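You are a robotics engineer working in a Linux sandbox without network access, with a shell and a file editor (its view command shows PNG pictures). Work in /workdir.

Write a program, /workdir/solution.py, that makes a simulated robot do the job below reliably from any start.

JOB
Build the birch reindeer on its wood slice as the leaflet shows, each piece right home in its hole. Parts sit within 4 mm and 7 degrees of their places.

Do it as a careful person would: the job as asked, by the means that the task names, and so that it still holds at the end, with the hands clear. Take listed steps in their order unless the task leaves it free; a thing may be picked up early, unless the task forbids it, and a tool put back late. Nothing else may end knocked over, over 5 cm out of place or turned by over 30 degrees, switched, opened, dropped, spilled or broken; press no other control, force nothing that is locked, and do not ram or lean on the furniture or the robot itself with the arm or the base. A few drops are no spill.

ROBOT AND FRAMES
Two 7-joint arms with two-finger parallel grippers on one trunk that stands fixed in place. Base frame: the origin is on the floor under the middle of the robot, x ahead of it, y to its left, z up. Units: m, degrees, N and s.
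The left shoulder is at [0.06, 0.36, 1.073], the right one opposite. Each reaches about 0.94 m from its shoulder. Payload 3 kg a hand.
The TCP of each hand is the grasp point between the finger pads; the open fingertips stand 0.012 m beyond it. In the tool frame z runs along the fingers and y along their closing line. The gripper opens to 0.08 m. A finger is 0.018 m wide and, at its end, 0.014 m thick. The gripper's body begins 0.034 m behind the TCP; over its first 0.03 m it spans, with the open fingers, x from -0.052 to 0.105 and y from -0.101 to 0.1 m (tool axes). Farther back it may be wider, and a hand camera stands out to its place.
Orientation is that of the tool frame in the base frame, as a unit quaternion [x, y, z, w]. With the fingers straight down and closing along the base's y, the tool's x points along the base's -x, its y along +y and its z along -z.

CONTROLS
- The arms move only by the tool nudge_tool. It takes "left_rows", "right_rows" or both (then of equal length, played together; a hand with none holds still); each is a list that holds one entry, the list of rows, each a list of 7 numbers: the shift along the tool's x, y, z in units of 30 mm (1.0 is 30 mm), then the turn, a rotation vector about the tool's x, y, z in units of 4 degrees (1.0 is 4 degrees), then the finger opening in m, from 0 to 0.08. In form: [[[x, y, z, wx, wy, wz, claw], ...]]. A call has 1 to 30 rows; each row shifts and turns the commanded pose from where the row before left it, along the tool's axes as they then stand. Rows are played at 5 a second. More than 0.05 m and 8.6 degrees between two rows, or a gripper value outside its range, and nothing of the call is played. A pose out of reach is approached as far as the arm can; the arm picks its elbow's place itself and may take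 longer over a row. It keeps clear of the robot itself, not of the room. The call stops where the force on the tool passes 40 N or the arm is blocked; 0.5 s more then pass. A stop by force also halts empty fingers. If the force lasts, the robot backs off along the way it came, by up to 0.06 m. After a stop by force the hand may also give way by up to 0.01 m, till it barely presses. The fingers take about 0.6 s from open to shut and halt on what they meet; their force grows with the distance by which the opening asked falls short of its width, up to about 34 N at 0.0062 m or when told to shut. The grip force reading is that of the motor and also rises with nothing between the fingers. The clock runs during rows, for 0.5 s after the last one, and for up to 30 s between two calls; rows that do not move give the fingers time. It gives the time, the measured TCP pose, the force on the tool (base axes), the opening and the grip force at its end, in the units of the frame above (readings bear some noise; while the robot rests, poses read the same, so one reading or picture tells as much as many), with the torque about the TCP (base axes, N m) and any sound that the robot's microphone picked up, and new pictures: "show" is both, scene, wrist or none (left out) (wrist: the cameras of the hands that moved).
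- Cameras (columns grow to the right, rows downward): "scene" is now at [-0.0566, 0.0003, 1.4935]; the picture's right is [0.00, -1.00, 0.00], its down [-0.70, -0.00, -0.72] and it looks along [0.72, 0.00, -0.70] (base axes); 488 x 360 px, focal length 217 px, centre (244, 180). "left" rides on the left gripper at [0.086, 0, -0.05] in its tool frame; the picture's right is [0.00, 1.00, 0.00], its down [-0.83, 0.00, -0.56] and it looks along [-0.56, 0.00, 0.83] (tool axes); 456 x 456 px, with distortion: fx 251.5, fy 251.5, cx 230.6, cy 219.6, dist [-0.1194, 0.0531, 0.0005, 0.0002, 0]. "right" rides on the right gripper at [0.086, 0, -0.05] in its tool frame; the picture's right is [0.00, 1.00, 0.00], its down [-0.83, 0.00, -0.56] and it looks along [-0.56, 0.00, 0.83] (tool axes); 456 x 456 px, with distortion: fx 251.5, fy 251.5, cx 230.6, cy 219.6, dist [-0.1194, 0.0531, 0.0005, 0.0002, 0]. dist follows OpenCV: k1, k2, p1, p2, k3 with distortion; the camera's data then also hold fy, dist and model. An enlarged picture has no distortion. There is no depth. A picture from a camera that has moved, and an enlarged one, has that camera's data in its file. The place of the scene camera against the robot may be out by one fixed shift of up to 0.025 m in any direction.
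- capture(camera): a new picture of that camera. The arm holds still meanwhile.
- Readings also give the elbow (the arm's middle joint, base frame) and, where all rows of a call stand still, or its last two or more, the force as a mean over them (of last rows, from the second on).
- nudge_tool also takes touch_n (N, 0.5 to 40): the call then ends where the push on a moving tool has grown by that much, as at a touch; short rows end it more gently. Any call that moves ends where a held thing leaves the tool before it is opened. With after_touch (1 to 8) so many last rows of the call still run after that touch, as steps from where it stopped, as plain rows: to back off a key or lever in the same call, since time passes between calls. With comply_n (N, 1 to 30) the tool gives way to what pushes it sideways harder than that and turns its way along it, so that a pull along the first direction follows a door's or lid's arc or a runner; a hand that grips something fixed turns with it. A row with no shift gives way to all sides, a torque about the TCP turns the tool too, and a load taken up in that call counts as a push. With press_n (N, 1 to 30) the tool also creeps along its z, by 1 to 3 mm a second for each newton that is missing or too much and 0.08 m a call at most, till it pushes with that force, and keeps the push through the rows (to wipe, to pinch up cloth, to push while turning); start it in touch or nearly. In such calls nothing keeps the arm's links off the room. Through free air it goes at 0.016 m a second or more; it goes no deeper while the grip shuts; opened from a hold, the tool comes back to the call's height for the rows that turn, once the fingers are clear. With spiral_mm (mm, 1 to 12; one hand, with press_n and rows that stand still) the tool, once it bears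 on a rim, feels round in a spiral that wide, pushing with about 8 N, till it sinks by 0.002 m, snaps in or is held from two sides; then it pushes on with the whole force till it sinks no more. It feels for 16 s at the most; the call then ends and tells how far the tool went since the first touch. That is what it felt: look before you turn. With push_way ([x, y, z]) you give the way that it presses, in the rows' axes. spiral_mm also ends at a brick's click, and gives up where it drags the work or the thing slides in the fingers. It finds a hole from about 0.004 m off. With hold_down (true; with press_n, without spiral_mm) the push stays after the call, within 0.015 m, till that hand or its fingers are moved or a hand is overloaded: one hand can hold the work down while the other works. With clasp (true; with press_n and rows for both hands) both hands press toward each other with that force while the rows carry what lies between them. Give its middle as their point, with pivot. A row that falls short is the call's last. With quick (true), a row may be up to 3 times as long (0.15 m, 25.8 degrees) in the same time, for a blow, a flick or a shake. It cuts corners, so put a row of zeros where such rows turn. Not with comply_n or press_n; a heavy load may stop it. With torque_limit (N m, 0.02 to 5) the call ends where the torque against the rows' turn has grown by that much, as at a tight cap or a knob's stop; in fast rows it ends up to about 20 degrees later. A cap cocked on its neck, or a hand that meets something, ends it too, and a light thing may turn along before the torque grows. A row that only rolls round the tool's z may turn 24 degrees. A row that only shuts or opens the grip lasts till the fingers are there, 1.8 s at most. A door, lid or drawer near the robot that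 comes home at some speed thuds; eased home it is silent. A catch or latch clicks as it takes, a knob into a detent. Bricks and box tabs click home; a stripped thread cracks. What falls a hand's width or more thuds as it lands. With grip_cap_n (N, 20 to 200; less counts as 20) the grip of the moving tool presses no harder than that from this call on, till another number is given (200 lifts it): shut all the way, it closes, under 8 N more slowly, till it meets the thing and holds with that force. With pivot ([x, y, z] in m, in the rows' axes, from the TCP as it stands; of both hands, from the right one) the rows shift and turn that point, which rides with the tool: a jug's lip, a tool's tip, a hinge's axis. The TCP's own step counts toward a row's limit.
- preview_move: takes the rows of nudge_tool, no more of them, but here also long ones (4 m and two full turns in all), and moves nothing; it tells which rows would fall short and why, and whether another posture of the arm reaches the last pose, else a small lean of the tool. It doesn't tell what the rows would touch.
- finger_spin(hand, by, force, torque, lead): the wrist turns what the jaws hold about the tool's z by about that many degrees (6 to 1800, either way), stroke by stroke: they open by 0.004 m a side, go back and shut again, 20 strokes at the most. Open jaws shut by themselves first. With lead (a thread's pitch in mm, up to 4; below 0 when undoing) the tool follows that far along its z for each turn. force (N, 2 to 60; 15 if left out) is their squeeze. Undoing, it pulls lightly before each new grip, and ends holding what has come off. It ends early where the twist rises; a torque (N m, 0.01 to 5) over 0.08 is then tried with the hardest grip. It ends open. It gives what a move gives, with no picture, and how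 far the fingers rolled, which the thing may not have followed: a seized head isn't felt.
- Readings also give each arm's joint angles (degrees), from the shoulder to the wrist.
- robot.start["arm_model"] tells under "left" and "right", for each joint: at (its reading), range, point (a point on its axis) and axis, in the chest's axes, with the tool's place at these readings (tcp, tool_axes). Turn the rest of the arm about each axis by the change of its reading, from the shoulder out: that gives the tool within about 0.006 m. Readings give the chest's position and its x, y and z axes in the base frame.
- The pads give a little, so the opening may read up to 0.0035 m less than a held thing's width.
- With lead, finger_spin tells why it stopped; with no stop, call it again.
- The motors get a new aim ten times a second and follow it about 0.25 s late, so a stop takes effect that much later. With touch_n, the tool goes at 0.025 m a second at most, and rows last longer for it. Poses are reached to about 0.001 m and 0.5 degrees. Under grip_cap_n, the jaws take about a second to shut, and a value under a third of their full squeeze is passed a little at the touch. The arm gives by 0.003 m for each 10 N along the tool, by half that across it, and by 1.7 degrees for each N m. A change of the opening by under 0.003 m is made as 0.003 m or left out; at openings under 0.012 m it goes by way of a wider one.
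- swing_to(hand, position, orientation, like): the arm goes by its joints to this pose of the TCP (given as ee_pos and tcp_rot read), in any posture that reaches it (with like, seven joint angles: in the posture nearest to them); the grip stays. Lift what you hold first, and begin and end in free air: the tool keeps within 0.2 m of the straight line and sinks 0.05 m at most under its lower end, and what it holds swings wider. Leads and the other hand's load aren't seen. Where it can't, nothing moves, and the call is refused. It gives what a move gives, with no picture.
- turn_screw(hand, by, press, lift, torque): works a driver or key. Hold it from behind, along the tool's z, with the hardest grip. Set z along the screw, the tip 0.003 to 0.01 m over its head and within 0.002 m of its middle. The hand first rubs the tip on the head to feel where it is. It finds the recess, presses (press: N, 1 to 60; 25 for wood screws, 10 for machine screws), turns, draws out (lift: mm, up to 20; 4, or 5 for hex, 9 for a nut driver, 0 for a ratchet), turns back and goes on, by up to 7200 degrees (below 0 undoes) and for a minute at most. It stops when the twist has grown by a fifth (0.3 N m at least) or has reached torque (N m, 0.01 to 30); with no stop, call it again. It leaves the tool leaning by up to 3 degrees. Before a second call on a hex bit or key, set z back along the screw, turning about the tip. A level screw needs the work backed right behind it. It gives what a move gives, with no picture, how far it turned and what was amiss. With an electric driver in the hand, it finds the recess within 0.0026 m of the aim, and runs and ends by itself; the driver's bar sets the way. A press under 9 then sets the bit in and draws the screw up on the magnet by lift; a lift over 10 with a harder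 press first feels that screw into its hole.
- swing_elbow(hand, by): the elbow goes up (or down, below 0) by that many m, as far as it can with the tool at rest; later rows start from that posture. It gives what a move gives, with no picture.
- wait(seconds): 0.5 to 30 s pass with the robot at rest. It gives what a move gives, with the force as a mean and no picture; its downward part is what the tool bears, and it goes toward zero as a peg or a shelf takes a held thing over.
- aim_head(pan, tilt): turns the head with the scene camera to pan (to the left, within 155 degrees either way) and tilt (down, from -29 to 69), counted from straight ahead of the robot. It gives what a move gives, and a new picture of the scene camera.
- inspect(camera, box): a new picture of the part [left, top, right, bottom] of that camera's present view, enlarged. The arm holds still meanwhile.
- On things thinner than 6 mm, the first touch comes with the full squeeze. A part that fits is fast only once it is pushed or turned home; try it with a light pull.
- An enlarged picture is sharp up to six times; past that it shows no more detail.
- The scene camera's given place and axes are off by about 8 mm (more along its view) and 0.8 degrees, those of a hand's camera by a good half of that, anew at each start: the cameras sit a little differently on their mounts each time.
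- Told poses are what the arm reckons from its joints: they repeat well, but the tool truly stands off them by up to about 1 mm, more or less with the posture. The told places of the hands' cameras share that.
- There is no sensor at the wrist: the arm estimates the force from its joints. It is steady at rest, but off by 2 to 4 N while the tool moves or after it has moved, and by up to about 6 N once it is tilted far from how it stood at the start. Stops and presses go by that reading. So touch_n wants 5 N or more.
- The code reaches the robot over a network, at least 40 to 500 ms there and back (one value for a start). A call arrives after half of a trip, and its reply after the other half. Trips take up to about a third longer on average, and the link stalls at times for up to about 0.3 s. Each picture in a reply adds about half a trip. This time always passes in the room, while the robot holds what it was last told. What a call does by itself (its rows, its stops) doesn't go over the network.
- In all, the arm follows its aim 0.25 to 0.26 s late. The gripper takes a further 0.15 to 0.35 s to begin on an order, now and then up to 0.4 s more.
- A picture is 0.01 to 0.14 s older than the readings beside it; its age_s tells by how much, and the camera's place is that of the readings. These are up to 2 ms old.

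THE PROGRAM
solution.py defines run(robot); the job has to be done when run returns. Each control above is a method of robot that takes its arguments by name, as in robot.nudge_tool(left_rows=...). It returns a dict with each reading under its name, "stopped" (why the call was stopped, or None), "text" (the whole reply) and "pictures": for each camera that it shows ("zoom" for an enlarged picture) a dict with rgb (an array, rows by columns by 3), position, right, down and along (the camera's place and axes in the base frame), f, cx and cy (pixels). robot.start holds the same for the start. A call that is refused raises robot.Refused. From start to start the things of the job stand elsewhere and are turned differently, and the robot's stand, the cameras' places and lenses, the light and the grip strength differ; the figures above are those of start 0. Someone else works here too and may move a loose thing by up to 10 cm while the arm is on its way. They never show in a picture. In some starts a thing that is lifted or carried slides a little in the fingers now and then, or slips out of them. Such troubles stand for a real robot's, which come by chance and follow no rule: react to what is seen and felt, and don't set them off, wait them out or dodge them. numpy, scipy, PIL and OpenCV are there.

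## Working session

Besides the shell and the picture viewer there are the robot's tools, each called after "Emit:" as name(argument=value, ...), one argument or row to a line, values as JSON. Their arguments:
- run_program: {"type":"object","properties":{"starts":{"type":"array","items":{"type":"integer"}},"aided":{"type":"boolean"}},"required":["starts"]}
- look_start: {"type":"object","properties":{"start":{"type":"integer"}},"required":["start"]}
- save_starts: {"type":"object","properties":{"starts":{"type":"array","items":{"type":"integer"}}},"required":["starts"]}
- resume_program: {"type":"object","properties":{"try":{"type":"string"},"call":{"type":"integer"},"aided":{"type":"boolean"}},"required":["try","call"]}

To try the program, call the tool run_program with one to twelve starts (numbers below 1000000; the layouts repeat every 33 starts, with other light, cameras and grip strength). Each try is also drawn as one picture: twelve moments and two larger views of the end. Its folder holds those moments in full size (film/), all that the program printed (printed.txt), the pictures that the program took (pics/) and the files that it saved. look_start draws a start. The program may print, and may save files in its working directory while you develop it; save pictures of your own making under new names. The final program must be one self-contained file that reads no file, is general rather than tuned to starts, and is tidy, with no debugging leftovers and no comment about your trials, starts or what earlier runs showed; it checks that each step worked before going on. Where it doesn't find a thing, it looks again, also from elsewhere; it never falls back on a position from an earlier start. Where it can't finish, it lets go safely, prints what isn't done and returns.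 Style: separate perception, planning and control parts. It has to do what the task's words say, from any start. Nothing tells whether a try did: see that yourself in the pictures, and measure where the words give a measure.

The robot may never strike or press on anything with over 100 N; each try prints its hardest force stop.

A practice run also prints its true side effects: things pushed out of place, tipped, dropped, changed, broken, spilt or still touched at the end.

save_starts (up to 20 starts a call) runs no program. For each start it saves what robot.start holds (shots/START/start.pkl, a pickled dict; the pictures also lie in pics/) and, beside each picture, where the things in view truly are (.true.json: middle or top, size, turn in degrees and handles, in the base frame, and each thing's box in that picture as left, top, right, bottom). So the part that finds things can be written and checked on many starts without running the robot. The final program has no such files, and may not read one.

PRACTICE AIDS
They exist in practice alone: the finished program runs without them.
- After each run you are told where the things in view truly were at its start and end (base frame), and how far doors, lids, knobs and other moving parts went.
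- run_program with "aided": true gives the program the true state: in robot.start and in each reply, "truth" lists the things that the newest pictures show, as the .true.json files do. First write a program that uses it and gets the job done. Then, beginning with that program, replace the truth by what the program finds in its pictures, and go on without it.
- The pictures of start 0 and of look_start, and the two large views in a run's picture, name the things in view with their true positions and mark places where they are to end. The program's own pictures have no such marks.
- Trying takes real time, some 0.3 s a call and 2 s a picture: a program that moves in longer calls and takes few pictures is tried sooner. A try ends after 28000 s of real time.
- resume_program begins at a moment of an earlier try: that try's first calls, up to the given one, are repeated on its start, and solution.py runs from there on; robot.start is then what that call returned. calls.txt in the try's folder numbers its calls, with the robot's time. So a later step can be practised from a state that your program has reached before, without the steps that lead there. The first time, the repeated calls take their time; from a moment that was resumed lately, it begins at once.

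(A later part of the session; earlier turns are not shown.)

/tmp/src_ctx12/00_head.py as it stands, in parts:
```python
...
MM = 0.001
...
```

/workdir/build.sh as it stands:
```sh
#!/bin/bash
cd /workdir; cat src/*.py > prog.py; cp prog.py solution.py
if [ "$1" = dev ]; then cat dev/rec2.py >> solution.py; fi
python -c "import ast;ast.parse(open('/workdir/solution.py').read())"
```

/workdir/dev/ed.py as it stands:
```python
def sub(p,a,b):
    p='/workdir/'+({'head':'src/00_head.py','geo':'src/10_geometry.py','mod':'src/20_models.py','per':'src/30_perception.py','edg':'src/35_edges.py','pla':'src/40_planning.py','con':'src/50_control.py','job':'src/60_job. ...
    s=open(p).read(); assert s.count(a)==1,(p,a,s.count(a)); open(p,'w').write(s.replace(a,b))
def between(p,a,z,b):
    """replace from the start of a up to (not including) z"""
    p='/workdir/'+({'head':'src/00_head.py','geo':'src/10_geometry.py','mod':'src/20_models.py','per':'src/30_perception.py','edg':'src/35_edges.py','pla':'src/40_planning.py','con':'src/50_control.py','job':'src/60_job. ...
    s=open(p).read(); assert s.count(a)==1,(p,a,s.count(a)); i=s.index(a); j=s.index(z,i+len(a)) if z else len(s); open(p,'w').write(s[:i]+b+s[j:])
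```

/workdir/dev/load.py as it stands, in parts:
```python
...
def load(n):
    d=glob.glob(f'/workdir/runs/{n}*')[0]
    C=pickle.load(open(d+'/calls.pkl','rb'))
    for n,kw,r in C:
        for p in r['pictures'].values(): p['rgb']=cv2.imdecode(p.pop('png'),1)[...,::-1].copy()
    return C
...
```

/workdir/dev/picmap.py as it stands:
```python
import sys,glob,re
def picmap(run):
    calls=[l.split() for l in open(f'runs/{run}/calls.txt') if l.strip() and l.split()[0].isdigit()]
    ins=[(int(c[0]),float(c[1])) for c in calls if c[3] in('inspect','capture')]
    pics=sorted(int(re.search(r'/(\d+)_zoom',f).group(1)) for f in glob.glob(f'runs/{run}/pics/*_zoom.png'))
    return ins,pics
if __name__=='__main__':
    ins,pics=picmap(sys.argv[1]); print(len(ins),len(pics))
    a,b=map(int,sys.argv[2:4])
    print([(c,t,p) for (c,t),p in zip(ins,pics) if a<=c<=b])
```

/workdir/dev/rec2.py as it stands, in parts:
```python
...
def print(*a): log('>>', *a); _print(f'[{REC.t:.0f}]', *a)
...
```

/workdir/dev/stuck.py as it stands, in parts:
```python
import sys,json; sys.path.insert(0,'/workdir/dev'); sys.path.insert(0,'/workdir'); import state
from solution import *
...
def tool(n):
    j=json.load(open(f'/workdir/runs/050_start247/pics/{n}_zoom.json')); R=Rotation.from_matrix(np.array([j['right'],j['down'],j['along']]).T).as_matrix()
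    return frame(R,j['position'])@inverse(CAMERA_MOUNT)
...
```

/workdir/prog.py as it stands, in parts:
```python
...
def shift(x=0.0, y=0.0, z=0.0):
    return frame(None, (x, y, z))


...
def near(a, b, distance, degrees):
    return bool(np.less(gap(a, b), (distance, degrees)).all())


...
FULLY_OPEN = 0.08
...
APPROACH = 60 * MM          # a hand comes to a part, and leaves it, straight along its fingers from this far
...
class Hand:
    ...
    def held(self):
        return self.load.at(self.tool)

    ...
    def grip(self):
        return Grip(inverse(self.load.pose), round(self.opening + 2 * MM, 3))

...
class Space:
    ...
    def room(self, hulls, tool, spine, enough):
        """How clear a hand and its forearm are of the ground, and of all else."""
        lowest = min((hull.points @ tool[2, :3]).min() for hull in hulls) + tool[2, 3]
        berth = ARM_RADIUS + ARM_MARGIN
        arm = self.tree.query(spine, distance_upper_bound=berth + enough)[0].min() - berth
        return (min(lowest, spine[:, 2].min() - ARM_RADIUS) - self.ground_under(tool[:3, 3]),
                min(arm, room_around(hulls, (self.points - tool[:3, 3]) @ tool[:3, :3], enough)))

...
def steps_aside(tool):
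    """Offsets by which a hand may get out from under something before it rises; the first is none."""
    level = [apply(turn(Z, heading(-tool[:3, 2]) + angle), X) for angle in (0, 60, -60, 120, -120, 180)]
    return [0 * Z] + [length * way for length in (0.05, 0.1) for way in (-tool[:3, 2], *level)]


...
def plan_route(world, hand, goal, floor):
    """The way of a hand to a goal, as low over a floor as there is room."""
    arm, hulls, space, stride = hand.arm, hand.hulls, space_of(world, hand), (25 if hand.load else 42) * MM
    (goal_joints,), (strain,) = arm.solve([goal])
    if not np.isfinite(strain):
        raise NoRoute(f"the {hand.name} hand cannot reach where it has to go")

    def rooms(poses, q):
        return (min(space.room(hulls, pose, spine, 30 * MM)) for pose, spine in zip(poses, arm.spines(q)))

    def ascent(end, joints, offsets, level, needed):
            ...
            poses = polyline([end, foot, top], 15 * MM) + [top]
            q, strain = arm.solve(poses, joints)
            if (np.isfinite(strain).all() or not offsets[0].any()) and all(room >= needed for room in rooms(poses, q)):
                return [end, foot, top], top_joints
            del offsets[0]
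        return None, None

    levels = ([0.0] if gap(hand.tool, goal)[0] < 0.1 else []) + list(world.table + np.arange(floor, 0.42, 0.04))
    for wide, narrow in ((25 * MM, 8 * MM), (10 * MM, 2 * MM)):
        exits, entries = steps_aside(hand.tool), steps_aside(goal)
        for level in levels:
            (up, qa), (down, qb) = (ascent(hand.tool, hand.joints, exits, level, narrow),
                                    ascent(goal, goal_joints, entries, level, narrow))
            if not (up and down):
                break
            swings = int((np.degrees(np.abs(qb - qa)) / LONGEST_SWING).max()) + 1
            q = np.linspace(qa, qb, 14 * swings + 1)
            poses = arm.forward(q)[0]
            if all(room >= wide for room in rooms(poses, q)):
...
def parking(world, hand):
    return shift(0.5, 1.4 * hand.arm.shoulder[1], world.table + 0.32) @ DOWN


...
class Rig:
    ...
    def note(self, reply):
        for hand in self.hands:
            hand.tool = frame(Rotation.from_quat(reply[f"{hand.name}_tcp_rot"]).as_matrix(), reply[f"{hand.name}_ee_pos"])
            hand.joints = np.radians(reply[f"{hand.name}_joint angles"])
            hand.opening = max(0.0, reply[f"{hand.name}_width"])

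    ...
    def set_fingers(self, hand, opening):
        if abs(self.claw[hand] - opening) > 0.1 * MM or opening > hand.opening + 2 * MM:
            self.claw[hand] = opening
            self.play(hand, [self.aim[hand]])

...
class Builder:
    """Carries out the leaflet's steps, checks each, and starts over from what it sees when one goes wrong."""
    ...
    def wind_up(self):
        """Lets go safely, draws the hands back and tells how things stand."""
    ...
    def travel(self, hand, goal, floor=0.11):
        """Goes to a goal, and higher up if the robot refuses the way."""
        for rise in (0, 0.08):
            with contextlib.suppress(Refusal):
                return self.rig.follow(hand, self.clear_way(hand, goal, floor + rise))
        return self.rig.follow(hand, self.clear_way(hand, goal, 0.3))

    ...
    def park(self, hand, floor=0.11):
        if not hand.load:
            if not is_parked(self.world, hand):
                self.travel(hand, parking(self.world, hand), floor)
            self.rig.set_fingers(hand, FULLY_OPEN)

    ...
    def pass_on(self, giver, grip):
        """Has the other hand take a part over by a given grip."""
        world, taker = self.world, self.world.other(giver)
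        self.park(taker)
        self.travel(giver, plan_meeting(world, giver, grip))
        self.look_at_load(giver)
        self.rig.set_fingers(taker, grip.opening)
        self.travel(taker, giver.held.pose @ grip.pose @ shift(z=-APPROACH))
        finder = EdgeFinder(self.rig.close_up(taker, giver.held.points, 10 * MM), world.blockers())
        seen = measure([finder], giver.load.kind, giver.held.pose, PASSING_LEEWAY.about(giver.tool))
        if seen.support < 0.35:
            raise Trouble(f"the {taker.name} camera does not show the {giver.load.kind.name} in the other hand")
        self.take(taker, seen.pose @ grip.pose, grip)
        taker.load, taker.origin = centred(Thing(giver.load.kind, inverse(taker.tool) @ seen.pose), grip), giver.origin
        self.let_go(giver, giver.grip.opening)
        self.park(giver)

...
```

```bash
cd /workdir && sed -n 325,671p src/40_planning.py; cat src/50_control.py
```

```text
class Stand:
    """A tool pose for one grip on a part at a given place."""
    cost: float
    tool: np.ndarray = None


def plan_stands(space, hand, part, grips, seated=False):
    """For each grip, the best tool pose to take a loose part, or to let a part go in its seat."""
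    kind, arm, space, out = part.kind, hand.arm, space.around(part.position), part.pose[:3, 2]
    pose, ample = (moved(part.pose, SHORT_OF_HOME * out), 5 * MM) if seated else (part.pose, 14 * MM)
    turns = kind.symmetries[:1] if all(grip.rough for grip in grips) else kind.symmetries
    tools = np.array([pose @ turns @ grip.pose for grip in grips]).reshape(-1, 4, 4)
    lifts = np.array([(kind.entry + 20 * MM) * out if seated else LIFT * grips[k // len(turns)].way_up(tool)
                      for k, tool in enumerate(tools)]).reshape(-1, 3)
    q, strain, lifted = np.zeros((len(tools), 7)), np.where(tools[:, 2, 2] < 0.2, 0.0, np.inf), tools.copy()
    lifted[:, :3, 3] += lifts
    for step, poses in enumerate((tools, tools @ shift(z=-APPROACH), lifted)):
        open_ = np.isfinite(strain)
        q[open_], more = arm.solve(poses[open_], q[open_] if step else None)
        strain[open_] = np.maximum(strain[open_], more + 0.4 * (1 + poses[open_, 2, 2]))
        spines = spines if step else arm.spines(q)
    for failed in space.shunned:
        strain += 2 * (np.abs((tools - failed)[:, :3] * (1, 1, 1, 10)).max((1, 2)) < 0.15)
    stands = []
    for grip, members in zip(grips, np.arange(len(tools)).reshape(-1, len(turns))):
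        best = Stand(np.inf)
        for k in members[np.argsort(strain[members])]:
            if strain[k] >= best.cost - 0.05:
                break
            cost, worst = strain[k], np.array([ample, ample])
            for offset in (0 * Z, -0.015 * tools[k, :3, 2], -0.04 * tools[k, :3, 2], 0.015 * unit(lifts[k]), lifts[k]):
                if cost < best.cost:
                    room = space.room(gripper_hulls(grip.opening), moved(tools[k], offset), spines[k] + offset, ample)
                    worst = np.minimum(worst, room)
                    cost = strain[k] + tightness(worst[0], 6 * MM) + tightness(worst[1], ample)
            if cost < best.cost:
                best = Stand(cost, tools[k])
        stands.append(best)
    return stands


def costs(stands):
    return np.array([stand.cost for stand in stands])


@dataclass
class Transfer:
    """How a part gets into the hand that will put it in: by passing it on, or by way of a stop on the table."""
    cost: float
    hand: Hand = None
    grip: Grip = None
    tool: np.ndarray = None
    passes: list = field(default_factory=list)      # the grips of the hands that take it over, in turn
    stopover: np.ndarray = None
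    push: np.ndarray = None                         # if set, the part is not taken up but pushed by this offset


def plan_transfer(world, part, place):
    """The cheapest way to bring a loose part to its place."""
    kind, space = part.kind, Space(world, [part])
    grips = grips_for(part)
    dislike, unfit = np.array([(grip.cost, np.inf if grip.rough else 0) for grip in grips]).T
    picks = {hand: plan_stands(space, hand, part, grips) for hand in world.hands}
    puts = {hand: costs(plan_stands(space, hand, place, grips, True)) + unfit for hand in world.hands}

    def cheapest(onward):
        """The best transfer, given for each hand what it costs to go on from each grip."""
        totals = {hand: costs(picks[hand]) + dislike + onward[hand] for hand in world.hands}
        hand = min(totals, key=lambda h: totals[h].min())
        k = totals[hand].argmin()
        return k, Transfer(totals[hand][k], hand, grips[k], picks[hand][k].tool)

    _, best = cheapest(puts)
    if best.cost > 6 and not kind.spins:
        onward, choices, passing = puts, [], 5 + passing_costs(grips) + dislike + unfit
        for _ in range(2):
            options = {hand: passing + onward[world.other(hand)] for hand in world.hands}
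            onward = {hand: options[hand].min(1) for hand in world.hands}
            choices.insert(0, {hand: options[hand].argmin(1) for hand in world.hands})
            k, transfer = cheapest(onward)
            giver = transfer.hand
            for choice in choices:
                k, giver = choice[giver][k], world.other(giver)
                transfer.passes.append(grips[k])
            best = min(best, transfer, key=lambda t: t.cost)
    detour = 12 if kind is ANTLER else 4
    if best.cost > detour + 4:
        for spot in (spot for rest in kind.firm_rests for spot in free_spots(world, space, kind, rest)[:8]):
            there = {hand: costs(plan_stands(space, hand, spot, grips)) for hand in world.hands}
            rest = min((there[hand] + dislike + puts[hand]).min() for hand in world.hands)
            _, transfer = cheapest({hand: detour + there[hand] + rest for hand in world.hands})
            transfer.stopover = spot.pose
            best = min(best, transfer, key=lambda t: t.cost)
    return best


def plan_rescue(world, part):
    """A way to get a part out of a tight spot: any hold on it, and a roomy place to lay it as it lies now; a pin
    that stands on its ball is left leaning, to fall over, and an upright antler on its edge. Failing that, a log may
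    be pushed."""
    space, best = Space(world, [part]), Transfer(np.inf)
    grips = rough_grips(part) + (grips_for(part) if part.kind in LOGS else [])
    rest = ANTLER.firm_rests[0] if part.kind is ANTLER and part.pose[2, 2] > 0.9 else part.pose
    spots = free_spots(world, space, part.kind, turn(Y, 30 * part.on_its_ball) @ frame(rest[:3, :3]))[:8]
    for hand in world.hands if grips else ():
        picks = plan_stands(space, hand, part, grips)
        for k in np.argsort(costs(picks) + [grip.cost for grip in grips])[:4]:
            for spot in spots:
                cost = 15 + picks[k].cost + grips[k].cost + plan_stands(space, hand, spot, [grips[k]])[0].cost
                if cost < best.cost:
                    best = Transfer(cost, hand, grips[k], picks[k].tool, stopover=spot.pose)
    return min(best, plan_push(world, part), key=lambda t: t.cost) if best.cost > 25 and part.kind in LOGS else best


def plan_push(world, part):
    """A way to push a log that no hand can take, along the table to where one can."""
    space, grips, best = Space(world, [part]), grips_for(part), Transfer(np.inf)
    for way in (sign * unit(axis * (1, 1, 0)) for axis in part.pose[:3, :3].T if abs(axis[2]) < 0.3 for sign in (1, -1)):
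        pushers = pushing_grips(part, way)
        starts = {hand: plan_stands(space, hand, part, pushers) for hand in world.hands}
        for distance in np.arange(20, 81, 12) * MM:
            there = part.at(shift(*distance * way))
            if not world.on_table(there.points) or space.tree.query(there.points)[0].min() < 5 * MM:
                break
            totals = {hand: costs(starts[hand]) + costs(plan_stands(space, hand, there, pushers)) for hand in world.hands}
            hand = min(totals, key=lambda h: totals[h].min())
            k, cost = totals[hand].argmin(), 20 + totals[hand].min()
            if cost < best.cost:
                cost += min((costs(plan_stands(space, h, there, grips)) + [g.cost for g in grips]).min() for h in world.hands)
            if cost < best.cost:
                best = Transfer(cost, hand, pushers[k], starts[hand][k].tool, push=distance * way)
    return best


def plan_fetch(world, seat):
    """The loose part to bring to a seat next, and how: one that has fallen onto the slice, or else the easiest."""
    parts = [part for part in world.loose if part.kind is seat.kind]
    parts = [part for part in parts if world.over_slice(part.position)] or parts
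    plans = [(part, plan_transfer(world, part, world.place_of(seat))) for part in parts]
    if all(transfer.cost > 25 for _, transfer in plans):
        plans += [(part, plan_rescue(world, part)) for part, _ in plans]
    return min(plans, key=lambda plan: plan[1].cost, default=(None, Transfer(np.inf)))


def plan_facing(world):
    """The slice's holes let the reindeer face either way. Gives the slice's pose for the way that is easier
    to build, and the parts that will be hemmed in when their turn comes."""
    def forecast(pose):
        draft, effort, hemmed_in = replace(world, slice=Thing(SLICE, pose), built={}, loose=list(world.loose)), 0.0, []
        for seat in SEATS:
            if seat.kind is not LEG:
                plans = [(plan_transfer(draft, t, draft.place_of(seat)).cost, t) for t in draft.loose if t.kind is seat.kind]
                cost, part = min(plans, key=lambda plan: plan[0], default=(0.0, None))
                draft.loose = [t for t in draft.loose if t is not part and t.kind is not LEG]
                effort += min(cost, 50)
                hemmed_in += [part] if cost > 25 and seat.kind is not ANTLER else []
            draft.built[seat] = draft.place_of(seat)
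        return effort, pose, hemmed_in

    return min(forecast(world.slice.pose), forecast(world.slice.pose @ turn(Z, 180)), key=lambda f: f[0])[1:]


def plan_correction(world, part):
    """A free hand, what it is to take hold of to move a built part, and by which grip at which tool pose, if any.
    The body can also be moved by its tail."""
    options = []
    for handle in [t for t in world.borne_by(part) if t is part or t.kind is TAIL]:
        space, grips = Space(world, [handle]), usable_grips(handle.kind)
        options += [(stand.cost + grip.cost + 5 * (handle is not part), hand, handle, grip, stand.tool)
                    for hand in world.hands if not hand.load
                    for grip, stand in zip(grips, plan_stands(space, hand, handle, grips))]
    return min(options, key=lambda option: option[0])[1:]


def plan_put_down(world, hand, wish):
    """The tool pose at which a hand can leave what it holds: in the pose wished for, if any, back where it was, at
    rest on a free spot of the table, or else just over one, as it lies in the fingers."""
    kind, space = hand.load.kind, space_of(world, hand)
    hand_low = min(apply(DOWN, hull.points)[:, 2].min() for hull in hand.hulls)
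    over = shift(z=apply(DOWN, hand.load.points)[:, 2].min() - hand_low + SKIM)
    resting = (spot for rest in kind.firm_rests for spot in free_spots(world, space, kind, rest))
    as_held = (spot.at(over) for yaw in (0, 90, 180, 270)
               for spot in free_spots(world, space, kind, frame((turn(Z, yaw) @ DOWN @ hand.load.pose)[:3, :3])))
    wished = [] if wish is None else [Thing(kind, wish)]
    for spot in itertools.chain(wished, [] if kind in PINS else [hand.origin], resting, as_held):
        stand, = plan_stands(space, hand, spot, [hand.grip])
        if stand.cost < (np.inf if spot in wished else 6):
            return stand.tool
    raise Trouble(f"there is no place to put the {kind.name} down")


def free_spots(world, space, kind, rest):
    """Places on the table where a part can be put down, roomy ones within easy reach of both arms first."""
    rest = moved(rest, -apply(rest, kind.points)[:, 2].min() * Z)
    marks, spots = spread(kind.points, 60), []
    for x, y in itertools.product(*(np.arange(low + 0.015, high, 0.02) for low, high in world.extent.T)):
        for yaw in range(0, 360 if abs(rest[2, 2]) < 0.99 or not kind.spins else 1, 45):
            pose = shift(x, y, world.table) @ turn(Z, yaw) @ rest
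            room = space.tree.query(apply(pose, marks), distance_upper_bound=45 * MM)[0].min()
            if room > 15 * MM and world.on_table(apply(pose, marks)):
                spots.append((np.hypot(x - 0.55, y) - 6 * min(room, 45 * MM), pose))
    chosen = []
    for _, pose in sorted(spots, key=lambda s: s[0]):
        if len(chosen) < 24 and not any(near(pose, c.pose, 0.05, 60) for c in chosen):
            chosen.append(Thing(kind, pose))
    return chosen


def plan_meeting(world, giver, grip):
    """A pose for the giving hand in free air, over the table if that can be, at which the other can take its load
    by a grip."""
    taker, space = world.other(giver), Space(world)
    relative = giver.load.pose @ grip.pose
    places = [shift(x, y, world.table + z) for x in (0.5, 0.57, 0.64) for y in (-0.08, 0.08, 0.2) for z in (0.22, 0.32)]
    tools = np.concatenate([place @ ATTITUDES for place in places])
    tools = tools[(tools @ relative)[:, 2, 2] < 0.2]
    (q, strain), (their_q, their_strain) = giver.arm.solve(tools), taker.arm.solve(tools @ relative)
    strain += their_strain + 3 * (tools[:, 2, 3] - world.table) + 2 * (tools[:, 0, 3] < world.extent[0, 0] + 0.02)
    for k in np.argsort(strain)[:np.isfinite(strain).sum()]:
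        own, theirs = giver.arm.spines(q[[k]])[0], taker.arm.spines(their_q[[k]])[0]
        apart = np.linalg.norm(own[:, None] - theirs, axis=-1).min()
        if (apart > 3 * ARM_RADIUS and min(space.room(giver.hulls, tools[k], own, 0.05)) > 0.04
                and min(space.room(taker.hulls, tools[k] @ relative, theirs, 0.05)) > 0.04):
            return tools[k]
    raise Trouble(f"the hands cannot meet to pass the {giver.load.kind.name}")


# ---------- where to look from ----------

def plan_outlooks(world, hand, target, distances, room, spins=1, lowest=10):
    """Free tool poses from which a hand's camera looks at a point, with their costs: the easiest for each
    direction of view, so many degrees above the level at least, and each of so many ranges of the camera's roll."""
    sights = [CAMERA_MOUNT[:3, 3] + d * apply(turn(Y, -angle), Z) for d in distances for angle in (12, 30, 48)]
    tools = np.concatenate([shift(*target) @ ATTITUDES @ shift(*-sight) for sight in sights])
    tools = tools[tools[:, 2, 3] > world.table + 0.11]
    q, cost = hand.arm.solve(tools)
    outward = (tools @ CAMERA_MOUNT)[:, :3, 3] - target
    distance = np.linalg.norm(outward, axis=1)
    cost += 5 * distance + 0.7 * (1 + tools[:, 2, 2])
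    slope, bearing = np.arcsin(outward[:, 2] / distance), np.arctan2(outward[:, 1], outward[:, 0])
    roll = np.arctan2(tools[:, 1, 0], tools[:, 0, 0]) % (2 * np.pi)
    bins = np.c_[slope // 0.35, bearing * np.cos(slope // 0.35 * 0.35) // 0.45, roll * spins // (2 * np.pi)]
    space, hulls, found, tries = space_of(world, hand), hand.hulls, {}, collections.Counter()
    for k in np.argsort(cost)[:np.isfinite(cost).sum()]:
        key = tuple(bins[k])
        if key not in found and tries[key] < 5 and slope[k] > np.radians(lowest):
            tries[key] += 1
            if min(space.room(hulls, tools[k], hand.arm.spines(q[[k]])[0], room)) >= room:
                found[key] = Stand(cost[k], tools[k])
    return list(found.values())


def survey_stations(world, hand):
    """Tool poses from which a hand's camera looks down on its half of the table, from near and from far."""
    stations = {"left": [(0.60, 0.44, 0, 12), (0.60, 0.24, 0, 12), (0.80, 0.44, -150, 16), (0.80, 0.24, 180, 16),
                         (0.80, 0.05, 180, 22)],
                "right": [(0.60, -0.33, 0, 12), (0.60, -0.14, 0, 12), (0.59, 0.04, 0, 8), (0.80, -0.14, 180, 16),
                          (0.80, -0.33, 150, 16)]}
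    return [shift(x, y, world.table + 0.39) @ turn(Z, yaw) @ turn(Y, lean) @ DOWN @ shift(*-CAMERA_MOUNT[:3, 3])
            for x, y, yaw, lean in stations[hand.name]]


def parking(world, hand):
    return shift(0.5, 1.4 * hand.arm.shoulder[1], world.table + 0.32) @ DOWN


def is_parked(world, hand):
    return gap(hand.tool, parking(world, hand))[0] < 0.02


def varied(stands, count):
    """So many tool poses, easy ones, that are turned as differently as can be."""
    chosen = [min(stands, key=lambda s: s.cost).tool] if stands else []
    while len(chosen) < min(count, len(stands)):
        chosen.append(max(stands, key=lambda s: min(gap(s.tool, c)[1] for c in chosen) - 12 * s.cost).tool)
    return chosen


def plan_review(world, hand):
    """Two tool poses from which a hand's camera sees the reindeer's parts best between them."""
    middle, parts = joined(world.reindeer).points.mean(0), world.reindeer[-7:]
    middle[2] = (world.table + max(t.points[:, 2].max() for t in parts)) / 2
    stands = plan_outlooks(world, hand, middle, (0.3, 0.36), 50 * MM, lowest=25)
    chosen = []

    def doubt(stand):
        views = [hand.outlook(s.tool) for s in chosen + [stand]]
        return 0.3 * stand.cost + np.mean([uncertainty([EdgeFinder(v, world.blockers([t])) for v in views], t,
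                                                       STANDING_LEEWAY if t.kind is SLICE else SEATED_LEEWAY.about(t.pose),
                                                       t.position) for t in parts]) / (0.2 * MM)

    while len(chosen) < min(2, len(stands)):
        chosen.append(min((s for s in stands if not any(s is c for c in chosen)), key=doubt))
    return [stand.tool for stand in chosen]


def plan_side_looks(world, hand, tool):
    """Roomy tool poses beside and above one that waits over a part, the lowest first."""
    poses = [moved(tool @ shift(y=side * (40 + rise / 2) * MM), rise * MM * Z) for rise in (30, 70, 120) for side in (1, -1)]
    space, hulls, (q, strain) = space_of(world, hand), hand.hulls, hand.arm.solve(poses)
    return [pose for pose, spine, cost in zip(poses, hand.arm.spines(q), strain)
            if np.isfinite(cost) and min(space.room(hulls, pose, spine, 20 * MM)) >= 20 * MM]


def plan_study(world, part):
    """The hand that has the easier look at a part, and two tool poses from which it sees it."""
    options = {hand: plan_outlooks(world, hand, part.position, (0.2, 0.28), 40 * MM, lowest=45) for hand in world.hands}
    hand = max(options, key=lambda h: len(options[h]))
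    return hand, varied(options[hand], 2)


def plan_peek(world, hand, seat, gate):
    """A tool pose a little before the gate of a seat, from which its own camera sees best where the seat is."""
    place, guides = world.place_of(seat), world.guides(seat)
    way, guide, blockers = place.pose[:3, 2], joined(guides), world.blockers(guides)
    sideways = gate[:3, 1]
    offsets = [back * MM * way + side * MM * sideways + ahead * MM * np.cross(way, sideways)
               for back in ((22, 34) if seat.kind in PEGS else (14, 30))
               for side, ahead in ((0, 0), (25, 0), (-25, 0), (55, 0), (-55, 0), (0, 25), (0, -25))]
    space, hulls, best = space_of(world, hand), hand.hulls, Stand(np.inf, moved(gate, offsets[0]))
    q, strain = hand.arm.solve([moved(gate, offset) for offset in offsets])
    for offset, spine, cost in zip(offsets, hand.arm.spines(q), strain):
        tool, over = moved(gate, offset), moved(gate, (offset @ way) * way)
        room = min(min(space.room(hulls, pose, spine, 12 * MM)) for pose in line(over, tool, 10 * MM))
        finder = EdgeFinder(hand.outlook(tool), blockers + hand.load.at(tool).solids)
        doubt = uncertainty([finder], guide, GUIDE_LEEWAY, place.mouth)
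        cost = 0.3 * cost + tightness(room - 2 * MM, 10 * MM) + doubt / (0.2 * MM) + np.linalg.norm(offset) / (40 * MM)
        if cost < best.cost:
            best = Stand(cost, tool)
    return best.tool


def plan_witness(world, holder, guides, earlier):
    """Poses from which the other hand's camera adds to what the holder's own and earlier views show of its load,
    and also sees some guides; the best first."""
    witness, held, guide = world.other(holder), holder.held, joined(guides) if guides else None
    known = [EdgeFinder(view, world.blockers()) for view in (holder.outlook(holder.tool), *earlier)]
    in_the_way, stands = holder.solids(holder.tool), plan_outlooks(world, witness, held.tip, (0.2, 0.27, 0.36), 60 * MM)
    for stand in stands:
        view = witness.outlook(stand.tool)
        view.focal, view.centre = view.framing(held.tip, 60 * MM)
        doubt = uncertainty(known + [EdgeFinder(view, world.blockers() + in_the_way)], held, holder.load_leeway, held.tip)
        if guide:
            finder = EdgeFinder(view, world.blockers(guides) + in_the_way + held.solids)
            doubt += 0.25 * uncertainty([finder], guide, ARMS_LEEWAY, held.tip)
        stand.cost = 0.4 * stand.cost + doubt / (0.15 * MM)
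    return [stand.tool for stand in sorted(stands, key=lambda s: s.cost)]


# ======================================================================================
# Control
# ======================================================================================

class Rig:
    """Moves the hands and takes their pictures, and keeps what is known of them up to date."""

    def __init__(self, robot):
        self.robot, start = robot, robot.start
        chest = frame(np.array(start["chest axes"]).T, start["chest position"])
        self.hands = []
        for name in ("left", "right"):
            picture = start["pictures"][name]
            lens = picture["f"], np.array([picture["cx"], picture["cy"]]), len(picture["rgb"])
            self.hands.append(Hand(name, Arm(start["arm_model"][name], chest), lens, CAMERA_MOUNT))
        self.note(start)
        self.aim = {hand: hand.tool for hand in self.hands}         # the commanded poses
        self.claw = {hand: FULLY_OPEN for hand in self.hands}       # the commanded openings

    def note(self, reply):
        for hand in self.hands:
            hand.tool = frame(Rotation.from_quat(reply[f"{hand.name}_tcp_rot"]).as_matrix(), reply[f"{hand.name}_ee_pos"])
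            hand.joints = np.radians(reply[f"{hand.name}_joint angles"])
            hand.opening = max(0.0, reply[f"{hand.name}_width"])

    def order(self, hand, goal, control, /, **arguments):
        """Has one of the robot's controls take a hand to a goal. Any stop is a Trouble, and so is a lost load."""
        try:
            reply = control(**arguments)
        except self.robot.Refused as reason:
            raise Refusal(f"a move of the {hand.name} hand was refused: {reason}") from None
        self.note(reply)
        short = "out of reach" in reply["text"]
        self.aim[hand] = hand.tool if short or reply["stopped"] else goal
        if hand.load and hand.opening < 2 * MM:
            name, hand.load = hand.load.kind.name, None
            raise Trouble(f"the {name} is no longer in the {hand.name} hand")
        if reply["stopped"]:
            raise Trouble(f"the {hand.name} hand was stopped: {reply['stopped']}")
        if short:
            raise NoRoute(f"the {hand.name} hand fell short of its goal")

    def play(self, hand, poses, rest=0, **options):
        """Leads a hand through poses and lets it rest for so many rows."""
        poses = list(poses) + list(poses[-1:]) * rest
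        for first in range(0, len(poses), 30):
            path = [self.aim[hand]] + poses[first:first + 30]
            steps = [difference(a, b) for a, b in zip(path, path[1:])]
            rows = [[*(step[:3] / 0.03).tolist(), *(np.degrees(step[3:]) / 4).tolist(), float(self.claw[hand])]
                    for step in steps]
            self.order(hand, path[-1], self.robot.nudge_tool, **{f"{hand.name}_rows": [rows]}, **options)

    def swing(self, hand, pose, joints, halvings=3):
        """Goes to a pose by the joints; in shorter stages, if the robot finds no way at one go."""
        try:
            self.order(hand, pose, self.robot.swing_to, hand=hand.name, position=pose[:3, 3].tolist(),
                       orientation=Rotation.from_matrix(pose[:3, :3]).as_quat().tolist(), like=np.degrees(joints).tolist())
        except Refusal:
            if not halvings:
                raise
            middle = (hand.joints + joints) / 2
            self.swing(hand, hand.arm.forward(middle[None])[0][0], middle, halvings - 1)
            self.swing(hand, pose, joints, halvings - 1)
        planned, actual = hand.arm.spines(np.array([joints, hand.joints]))
        if np.linalg.norm(planned - actual, axis=1).max() > 40 * MM:
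            raise NoRoute(f"the {hand.name} arm does not take the planned posture")

    def follow(self, hand, route):
        """Goes along a route. It crosses by the joints, so that the forearm is where the plan has left room for it."""
        self.play(hand, route.up)
        for pose, joints in route.across:
            self.swing(hand, pose, joints)
        self.play(hand, route.down or [self.aim[hand]], rest=3)

    def glide(self, hand, goal, stride, rest=0, **options):
        self.play(hand, line(self.aim[hand], goal, stride, 4.0), rest, **options)

    def push(self, hand, offset, stride, rest=0):
        self.glide(hand, moved(self.aim[hand], offset), stride, rest)

    def home_in(self, hand, goal, point, way, halts, **options):
        """Comes to a goal along a way, with halts at these distances before it. At each it takes out what
        friction in the joints leaves of an error, as judged at a point that rides with the tool. Gives the miss."""
        bias, lever = np.zeros(3), apply(inverse(goal), point)
        for halt in (*halts, 0.0):
            target = moved(goal, -halt * way)
            self.glide(hand, moved(target, bias), 5 * MM, **options)
            miss = apply(target, lever) - apply(hand.tool, lever)
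            bias = np.clip(bias + 0.75 * miss, -3 * MM, 3 * MM)
        return np.linalg.norm(miss)

    def set_fingers(self, hand, opening):
        if abs(self.claw[hand] - opening) > 0.1 * MM or opening > hand.opening + 2 * MM:
            self.claw[hand] = opening
            self.play(hand, [self.aim[hand]])

    def picture(self, hand, box):
        zoom = self.robot.inspect(camera=hand.name, box=[int(side) for side in box])["pictures"]["zoom"]
        solids = hand.solids(hand.tool)[:-1] + [s for h in self.hands if h is not hand for s in h.solids(h.tool)]
        return View(zoom["rgb"].astype(np.float32), zoom["f"], np.array([zoom["cx"], zoom["cy"]]) - 0.5,
                    hand.tool, hand.mount, solids)

    def wide_picture(self, hand):
        """All that a hand's camera sees beyond the fingers."""
        _, (middle, _), width = hand.lens
        side = 3 * width // 4
        return self.picture(hand, [middle - side // 2, 0, middle - side // 2 + side, side])

    def close_up(self, hand, points, margin):
        """An enlarged picture of these points and a margin around them."""
        focal, _, width = hand.lens
        pixels, depth = hand.outlook(hand.tool).project(points)
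        low, high = np.clip([pixels.min(0), pixels.max(0)], 0, width)
        side = int(np.clip((high - low).max() + 2 * margin * focal / np.median(depth), width / 6 + 1, width))
        corner = np.clip((low + high - side) / 2, 0, width - side).astype(int)
        return self.picture(hand, [*corner, *(corner + side)])
```

```bash
cd /workdir && export OMP_NUM_THREADS=1 && cat > /tmp/e1.py <<'EOF'
import sys; sys.path.insert(0,'/workdir/dev')
from ed import *
sub('pla','''    """The way of a hand to a goal, as low over a floor as there is room."""
''','''    """The way of a hand to a goal, as low over a floor as there is room. On the way to its parking place every
    step aside is tried, so that the arms do not lock each other in."""
''')
sub('pla','''    for wide, narrow in ((25 * MM, 8 * MM), (10 * MM, 2 * MM)):
        exits, entries = steps_aside(hand.tool), steps_aside(goal)
''','''    asides, homeward = steps_aside(hand.tool), near(goal, parking(world, hand), 1 * MM, 1)
    for wide, narrow, first in [(25 * MM, 8 * MM, 0)] + [(10 * MM, 2 * MM, k) for k in range(len(asides) if homeward else 1)]:
        exits, entries = asides[first:], steps_aside(goal)
''')
sub('job','''        self.rig.set_fingers(taker, grip.opening)
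        self.travel(taker, giver.held.pose @ grip.pose @ shift(z=-APPROACH))
''','''        self.park(taker)
        self.rig.set_fingers(taker, grip.opening)
        self.travel(taker, giver.held.pose @ grip.pose @ shift(z=-APPROACH))
''')
EOF
python /tmp/e1.py && ./build.sh dev && time python dev/stuck.py 2>&1 | tail -12; sed -n 1,37p src/00_head.py; grep -n "^class NoRoute\|^class Refusal\|^class Trouble" -A2 src/*.py | head -20
```

```text
left [570.7  200.76 961.22] [-0.75 -0.43 -0.5 ] [  4.57  35.56   0.35  89.18  31.   107.34  29.4 ] [[ 671.16  308.6  1131.25]
 [ 309.92  339.57 1282.22]]
right [420.89 230.13 956.23] [ 0.75 -0.43 -0.5 ] [  76.04   41.75   -5.02   83.13  -55.79   80.71 -115.27] [[ 251.19  244.58 1103.12]
 [ 132.61  -98.06 1254.13]]
park ok 2 [array([ 0.55, -0.04,  0.99]), array([ 0.57, -0.29,  1.02]), array([ 0.5 , -0.5 ,  1.06])] [0.38 0.21 0.96]
[0.53 0.17 0.99] [ 0.44  0.25 -0.86]
pre there is no free way for the right hand
room now (np.float64(0.14941100429733545), np.float64(0.07689448217767565))
park->witness there is no free way for the right hand
park->pre ok 0 [array([ 0.61, -0.33,  1.05]), array([ 0.64, -0.09,  1.02]), array([0.53, 0.17, 0.99])] None
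"""Builds the birch reindeer on its wood slice, in the leaflet's order.

Parts: geometry, part models, perception, planning, control, and the job itself.
Lengths are in m, angles in degrees, poses are 4x4 matrices in the robot's base frame.
"""
import collections
import contextlib
import copy
import functools
import itertools
from dataclasses import dataclass, field, replace

import cv2
import numpy as np
from scipy import ndimage
from scipy.optimize import least_squares
from scipy.spatial import cKDTree
from scipy.spatial.transform import Rotation

MM = 0.001
X, Y, Z = np.eye(3)
WORKSPACE = ((0.46, 1.02), (-0.52, 0.64))   # the stretch of x and y that the hands can work on
TABLE_GUESS = 0.74                          # the table's height, till it is measured
TALLEST = 0.275                             # the leaflets' height
LEAFLET_LEAN = 27                           # how far from upright they stand, at the least


class Trouble(Exception):
    """A step did not work out; the message says what was seen or felt."""


class NoRoute(Trouble):
    """A hand has no free way to a goal."""


class Refusal(NoRoute):
    """The robot would not make a move."""
src/00_head.py:28:class Trouble(Exception):
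src/00_head.py-29-    """A step did not work out; the message says what was seen or felt."""
src/00_head.py-30-
--
src/00_head.py:32:class NoRoute(Trouble):
src/00_head.py-33-    """A hand has no free way to a goal."""
src/00_head.py-34-
--
src/00_head.py:36:class Refusal(NoRoute):
src/00_head.py-37-    """The robot would not make a move."""
real	0m5.830s
user	0m5.676s
sys	0m0.067s
```

```bash
cd /workdir && cat dev/state.py | head -70; cat dev/rec2.py | head -70; cat runs/050_start247/printed.txt | tail -22; python dev/picmap.py 050_start247 700 760 2>&1 | tail -12; tail -25 runs/050_start247/calls.txt | cut -c1-170
```

```text
"""state.py run S: builds solution.py so that it resumes from that snapshot; builder(run,S) restores it offline."""
import sys,glob,pickle,base64,zlib,os; sys.path.insert(0,'.'); sys.path.insert(0,'dev')
import numpy as np
def state(run,k):
    d=glob.glob(f'runs/{run}*')[0]; st=pickle.load(open(d+'/calls.pkl','rb'))[0][2]
    for o in sorted(glob.glob('runs/*_'+d.split('_')[-1]+'/states.pkl')):
        if 'left' not in st['pictures'] or 'right' not in st['pictures']: st=pickle.load(open(o.replace('states','calls'),'rb'))[0][2]
    st={**st,'pictures':{c:dict(f=p['f'],cx=p['cx'],cy=p['cy'],rgb=range(456)) for c,p in st['pictures'].items()}} if st['pictures'] else st
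    return st,pickle.load(open(d+'/states.pkl','rb'))[k]
def builder(run,k):
    import solution as S
    st,s=state(run,k)
    class R: start=st; Refused=Exception
    S.RESUME=None; S.REC=S.Rec.__new__(S.Rec); S.REC.t=0; S.REC.calls=[]; b=S.Builder(R); S.restore(b,s); return b
if __name__=='__main__':
    st,s=state(sys.argv[1],int(sys.argv[2])); os.system('./build.sh dev')
    open('solution.py','a').write(f"import base64,zlib\nRESUME = pickle.loads(zlib.decompress(base64.b64decode({base64.b64encode(zlib.compress(pickle.dumps((st,s))))!r})))\n"+''.join(open(f).read() for f in sys.argv[3:]))
    print('resume at call',s['call'],s['why'])


# ---- development only ----
import pickle, time, traceback, sys
np.set_printoptions(precision=2, suppress=True, linewidth=200)
class Rec:
    def __init__(s, robot):
        s._r = robot; s.start = robot.start; s.Refused = robot.Refused; s.calls = [('start', {}, s._slim(robot.start))]; s.t = 0; s.pics = 0; s.truth = []
    def _slim(s, r):
        o = {k: v for k, v in r.items() if k not in ('pictures',)}
        o['pictures'] = {c: {**{k: v for k, v in p.items() if k != 'rgb'}, 'png': cv2.imencode('.jpg', p['rgb'][..., ::-1], [cv2.IMWRITE_JPEG_QUALITY, 97, cv2.IMWRITE_JPEG_SAMPLING_FACTOR, cv2.IMWRITE_JPEG_SAMPLING_FACTOR_444])[1]} for c, p in (r.get('pictures') or {}).items()}
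        return o
    def __getattr__(s, n):
        f = getattr(s._r, n)
        def g(**kw):
            try: r = f(**kw)
            except s.Refused as e: log('   !! refused', n, str(e)[:60]); raise
            s.calls.append((n, kw, s._slim(r))); s.t = r.get('t', s.t); s.pics += n == 'inspect'
            if r.get('truth'): s.truth = r['truth']
            extra = [l for l in r['text'].split('\n') if any(w in l for w in ('stopped', 'sound', 'heard', 'reach', 'thud', 'click', 'block', 'clear of'))]
            if extra: log('   !!', len(s.calls) - 1, [l[:200] for l in extra])
            return r
        return g
REC = None; LOG = []; MEAS = []
def log(*a): LOG.append(f'{REC.t:6.1f} ' + ' '.join(str(x) for x in a))
_print = print
def print(*a): log('>>', *a); _print(f'[{REC.t:.0f}]', *a)
def _wrap(owner, name, fmt):
    f = owner[name] if isinstance(owner, dict) else getattr(owner, name)
    def g(*a, **k):
        t0 = time.process_time(); r = f(*a, **k); m = fmt(r, *a, **k)
        if m: log(name, m, f'({time.process_time() - t0:.1f}s)' if time.process_time() - t0 > 1.5 else '')
        return r
    owner.__setitem__(name, g) if isinstance(owner, dict) else setattr(owner, name, g)
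def _lw(l): return next((n[:-7] for n, v in globals().items() if n.endswith('_LEEWAY') and v.shifts == l.shifts and v.turns == l.turns), '?')
QUIET = [0]
def _m(r, finders, kind, guess, leeway):
    if sys._getframe(2).f_code.co_name in ('measure_turned', '<listcomp>') and sys._getframe(2).f_locals.get('seen') is not None and r.support < sys._getframe(2).f_locals['seen'].support + 0.05 and 'axis' in sys._getframe(2).f_locals: return
    d = np.r_[(r.pose[:3, 3] - guess[:3, 3]) @ leeway.axes / MM, np.degrees(Rotation.from_matrix(r.pose[:3, :3] @ guess[:3, :3].T).as_rotvec()) @ leeway.axes]
    MEAS.append(dict(t=REC.t, name=kind.name, lw=_lw(leeway), guess=guess, pose=r.pose, support=r.support, axes=leeway.axes, kind=kind.name if kind in KINDS else [kind.solids, kind.edges, kind.rounded] and None,
                     views=[dict(pic=f.view.pic if hasattr(f.view, 'pic') else PICS.get(id(f.view.image)), tool=f.view.tool, mount=f.view.mount, dots=f.view.project(f.visible_edge(kind, r.pose)[:, 0])[0].astype('f4'),
                                 blockers=[(b.low, b.high, b.pose, b.round_axes, b.radius) for b in f.blockers] if kind in KINDS else None) for f in finders]))
    return f'#{len(MEAS) - 1} {kind.name} {_lw(leeway)} x{len(finders)} sup {r.support:.2f} n{r.samples} d {d[:3].round(1)} {d[3:].round(1)}'
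PICS = {}; KEEP = []
def _p(r, *a): PICS[id(r.image)] = len(REC.calls) - 1
G = globals()
_wrap(G, 'measure', _m); _wrap(Rig, 'picture', _p)
_wrap(G, 'calibrate', lambda r, *a: f'{(difference(CAMERA_MOUNT, r[0]) * np.r_[[1e3] * 3, [57.3] * 3])} slice {r[1][:3, 3] * 1e3} {heading(r[1][:3, 0]):.1f} rms {r[2] * 1e3:.2f}')
def _tr(t): return 'NONE' if not np.isfinite(t.cost) else f"{t.hand.name} {t.cost:.1f} tilt {angle_between(t.tool[:3, 2], -Z):.0f} grip {t.grip.pose[:3, 3] * 1e3} " + 'P' * len(t.passes) + ('SR'[t.grip.rough] if t.stopover is not None else '') + ('' if t.push is None else f' push {t.push * 1e3}')
_wrap(G, 'plan_fetch', lambda r, w, seat: f'{seat.kind.name} {_tr(r[1])}')
_wrap(G, 'plan_facing', lambda r, w: f'{heading(r[0][:3, 0]):.0f} {[t.kind.name for t in r[1]]}')
_wrap(G, 'plan_rescue', lambda r, w, part: f'{part.kind.name} {_tr(r)}')
_wrap(Builder, 'line_up', lambda r, b, h, seat: ('NO WITNESS' if r is None else f'arm err {(r * 1e3).round(1)}') + f' tip {h.load.tip * 1e3} mouth {b.world.place_of(seat).mouth * 1e3}')
_wrap(Builder, 'side_views', lambda r, b, h, *a: f'eye-tip {[((v.eye - h.held.tip) * 1e3).round() for v in r]}')
_wrap(G, 'plan_peek', lambda r, w, h, seat, gate: f'{(r - gate)[:3, 3] * 1e3} tilt {angle_between(r[:3, 2], -Z):.0f}')
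_wrap(G, 'plan_review', lambda r, w, h: f'{[((t @ CAMERA_MOUNT)[:3, 3] - w.slice.position).round(2) for t in r]}')
_wrap(Survey, 'find', lambda r, s, *a: ' '.join(f'{t.kind.name}{(t.position * 1e3).round().astype(int)}{heading(t.pose[:3, 0]):.0f}' + ('' if t.pose[2, 2] > 0.99 else '!') for t in r))
GOAL = [None, None]
def _s(r, rig, hand, goal, point, *a, **k): GOAL[:] = goal, point; return f'miss {(apply(hand.tool @ inverse(goal), point) - point) * 1e3} {gap(goal, hand.tool)[1]:.2f}'
_wrap(Rig, 'home_in', _s)
def _g(r, rig, hand, goal, stride, *a, **k):
    if stride < 1.4 * MM: return f'at {((apply(hand.tool @ inverse(GOAL[0]), GOAL[1]) - GOAL[1]) * 1e3).round(1)} lag {((hand.tool - rig.aim[hand])[:3, 3] * 1e3).round(1)} F {REC.calls[-1][2][hand.name + "_ft_force"]} w {hand.opening * 1e3:.1f}'
_wrap(Rig, 'glide', _g)
_wrap(Builder, 'take', lambda r, b, hand, *a: f'width {hand.opening * 1e3:.1f}')
_wrap(Builder, 'check', lambda r, b, seat, v: f'{seat.kind.name} ' + ('GONE' if r is None else f'proud {r.proud * 1e3:.1f} twist {r.twist:.1f} sway {r.sway[:2] * 1e3}'))
_wrap(Builder, 'slide_in', lambda r, *a: str(r))
_wrap(Builder, 'has_entered', lambda r, b, hand, seat, *a: f'{r} {(hand.held.tip - b.world.place_of(seat).mouth) @ b.world.place_of(seat).pose[:3, :3] * 1e3}')
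WORLDS = []
def _w(r, b, *a):
    w = b.world; WORLDS.append(dict(t=REC.t, table=w.table, clutter=w.clutter.astype('f4'), things=[(t.kind.name, t.pose) for t in w.things()], mounts=[h.mount for h in w.hands]))
The leg is in.
The body is in.
The neck is in.
The tail is in.
The collar is in.
The head is in.
The antler is in.
Setback: there is no free way for the right hand.
Setback: the slice and what stands on it are not to be seen where they were.
Setback: the slice and what stands on it are not to be seen where they were.
Setback: there is no place to put the antler down.
Setback: there is no place to put the antler down.
Setback: there is no place to put the antler down.
Setback: there is no place to put the antler down.
Setback: there is no place to put the antler down.
Setback: there is no place to put the antler down.
Setback: there is no place to put the antler down.
Setback: there is no place to put the antler down.
Setback: there is no place to put the antler down.
Not done: clearing the right hand, as there is no free way for the right hand.
Not done: clearing the left hand, as there is no place to put the antler down.
Not done: antler, nose
116 116
[]
635 1054.0 s nudge_tool
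636 1057.1 s swing_to
637 1059.7 s swing_to
638 1062.0 s nudge_tool
639 1064.6 s nudge_tool
640 1066.6 s swing_to
641 1068.5 s swing_to
642 1070.2 s swing_to
643 1071.7 s swing_to
644 1073.5 s nudge_tool
645 1075.0 s swing_to
646 1079.0 s swing_to
647 1080.5 s nudge_tool
648 1080.7 s inspect
649 1080.9 s inspect
650 1085.5 s nudge_tool
651 1089.1 s nudge_tool
652 1090.8 s swing_to
653 1092.1 s nudge_tool
654 1093.9 s swing_to
655 1095.6 s swing_to
656 1097.1 s nudge_tool
657 1098.8 s nudge_tool
658 1103.3 s swing_to
659 1104.8 s nudge_tool
```

```bash
cd /workdir && sed -n 70,140p dev/rec2.py | cut -c1-260
```

```text
    w = b.world; WORLDS.append(dict(t=REC.t, table=w.table, clutter=w.clutter.astype('f4'), things=[(t.kind.name, t.pose) for t in w.things()], mounts=[h.mount for h in w.hands]))
_wrap(Builder, 'find_parts', _w)
STATES = []
def _t(t): return t and (t.kind.name, t.pose)
def snapshot(b, why):
    w = b.world
    STATES.append(dict(why=why, t=REC.t, call=len(REC.calls) - 1, table=w.table, extent=w.extent, slice=_t(w.slice), built={SEATS.index(s): _t(t) for s, t in w.built.items()}, loose=[_t(t) for t in w.loose], clutter=w.clutter, foreign=w.foreign, refuted=[_t(t)
                       hands=[dict(tool=h.tool, joints=h.joints, opening=h.opening, mount=h.mount, load=_t(h.load), origin=_t(h.origin), aim=b.rig.aim[h], claw=b.rig.claw[h]) for h in w.hands]))
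def restore(b, s):
    K = {k.name: k for k in KINDS}; T = lambda t: t and Thing(K[t[0]], t[1]); w = b.world
    w.table, w.slice, w.built, w.loose, w.clutter, w.foreign = s['table'], T(s['slice']), {SEATS[i]: T(t) for i, t in s['built'].items()}, [T(t) for t in s['loose']], s['clutter'], s['foreign']
    for h, d in zip(w.hands, s['hands']):
        h.tool, h.joints, h.opening, h.mount, h.load, h.origin, b.rig.aim[h], b.rig.claw[h] = d['tool'], d['joints'], d['opening'], d['mount'], T(d['load']), T(d['origin']), d['aim'], d['claw']
    f = np.concatenate([t.points[:, :2] for t in w.things()]); w.extent = s.get('extent', np.array([f.min(0), f.max(0)]))
    b.prepared = True; w.refuted = [T(t) for t in s.get('refuted', [])]; w.shunned = s.get('shunned', [])
def _before(name):
    f = getattr(Builder, name)
    def g(b, *a):
        why = name + ''.join(' ' + x.kind.name for x in a if isinstance(x, Seat)); snapshot(b, why); log(f'-- S{len(STATES) - 1} call {len(REC.calls) - 1}', why); return f(b, *a)
    setattr(Builder, name, g)
for _n in ('add', 'lay_out', 'put_in', 'approve', 'take_stock', 'pass_on', 'put_down', 'correct'): _before(_n)
RESUME = None
_init = Builder.__init__
def _i(b, robot):
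    if RESUME: robot.start = {**RESUME[0], **{k: v for k, v in robot.start.items() if k != 'pictures'}}
    _init(b, robot)
    if RESUME: restore(b, RESUME[1])
Builder.__init__ = _i
_run = run
def run(robot):
    global REC
    REC = Rec(robot); t0 = time.time()
    try: _run(REC)
    except Exception: print(traceback.format_exc()[-1500:])
    finally:
        _print(f'real {time.time() - t0:.0f}s cpu {time.process_time():.0f}s calls {len(REC.calls)} pics {REC.pics}')
        open('log.txt', 'w').write('\n'.join(LOG)); pickle.dump(REC.calls, open('calls.pkl', 'wb')); pickle.dump((MEAS, WORLDS), open('meas.pkl', 'wb')); pickle.dump(STATES, open('states.pkl', 'wb'))
```

```bash
cd /workdir && export OMP_NUM_THREADS=1 && cat > /tmp/x247.py <<'EOF'

def _run(robot):
    b = Builder(robot); w = b.world
    b.rig.note(robot.start)
    for h in w.hands: b.rig.aim[h] = h.tool
    b.rig.claw[w.right] = FULLY_OPEN
    print([(h.name, h.tool[:3, 3], h.opening, h.load and h.load.kind.name) for h in w.hands])
    b.park(w.right); print('parked', w.right.tool[:3, 3])
    b.wind_up()
EOF
python dev/state.py 047_start214 30 /tmp/x247.py
```

```text
resume at call 789 pass_on
```

Emit:
resume_program(
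  try="050_start247",
  call=649,
)

```text
start 247: the program ran to its end; ended at 1142 s after 31 calls; force stops 0; side effects: none; picture: runs/051_start247/film.png
truly, at the start (base frame, m): small birch slice middle [0.806, 0.137, 0.752], turned 83.0 degrees; thin birch leg middle [0.638, 0.469, 0.788], turned -88.0 degrees; thin birch leg middle [0.698, 0.47, 0.788], turned -88.0 degrees; thin birch leg middle [0.64, 0.414, 0.788], turned -88.0 degrees; thin birch leg middle [0.7, 0.415, 0.788], turned -88.0 degrees; reindeer body middle [0.852, -0.081, 0.761], turned 104.0 degrees; thick birch neck middle [0.691, 0.07, 0.77], turned 123.0 degrees; red collar ring middle [0.643, 0.029, 0.747], turned -68.0 degrees; reindeer head middle [0.822, 0.303, 0.757], turned 61.0 degrees; brown antler middle [0.772, -0.126, 0.781], turned 7.0 degrees; brown antler middle [0.767, -0.081, 0.781], turned 7.0 degrees; red nose middle [0.704, 0.257, 0.758], turned 130.0 degrees; white pompom tail middle [0.676, 0.134, 0.76], turned 164.0 degrees; leg block middle [0.67, 0.415, 0.75], turned -88.0 degrees; boxwood pick middle [0.668, 0.56, 0.773], turned -90.0 degrees; boxwood pick middle [0.746, 0.56, 0.773], turned -90.0 degrees
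truly, at the end (base frame, m): small birch slice middle [0.806, 0.137, 0.752], turned 84.0 degrees; thin birch leg middle [0.79, 0.096, 0.792], turned 23.0 degrees; thin birch leg middle [0.799, 0.18, 0.792], turned 173.0 degrees; thin birch leg middle [0.821, 0.177, 0.792], turned 101.0 degrees; thin birch leg middle [0.812, 0.094, 0.792], turned 99.0 degrees; reindeer body middle [0.806, 0.137, 0.844], turned 84.0 degrees; thick birch neck middle [0.801, 0.093, 0.878], turned 114.0 degrees; red collar ring middle [0.8, 0.093, 0.873], turned 91.0 degrees; reindeer head middle [0.8, 0.077, 0.91], turned 84.0 degrees; brown antler middle [0.87, -0.069, 0.742], turned 146.0 degrees; brown antler middle [0.826, 0.084, 0.947], turned -6.0 degrees; red nose middle [0.704, 0.257, 0.758], turned 130.0 degrees; white pompom tail middle [0.812, 0.191, 0.868], turned 172.0 degrees; boxwood pick middle [0.668, 0.56, 0.773], turned -90.0 degrees; brass candle cup middle [0.647, 0.635, 0.756], turned -90.0 degrees; leg block middle [0.67, 0.415, 0.75], turned -88.0 degrees
[0] [('left', array([0.57, 0.2 , 0.96]), 0.0033, 'antler'), ('right', array([0.42, 0.23, 0.96]), 0.0799, None)]
[1089] parked [ 0.5  -0.5   1.06]
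[1142] Not done: antler, nose
real 63s cpu 7s calls 32 pics 2
```

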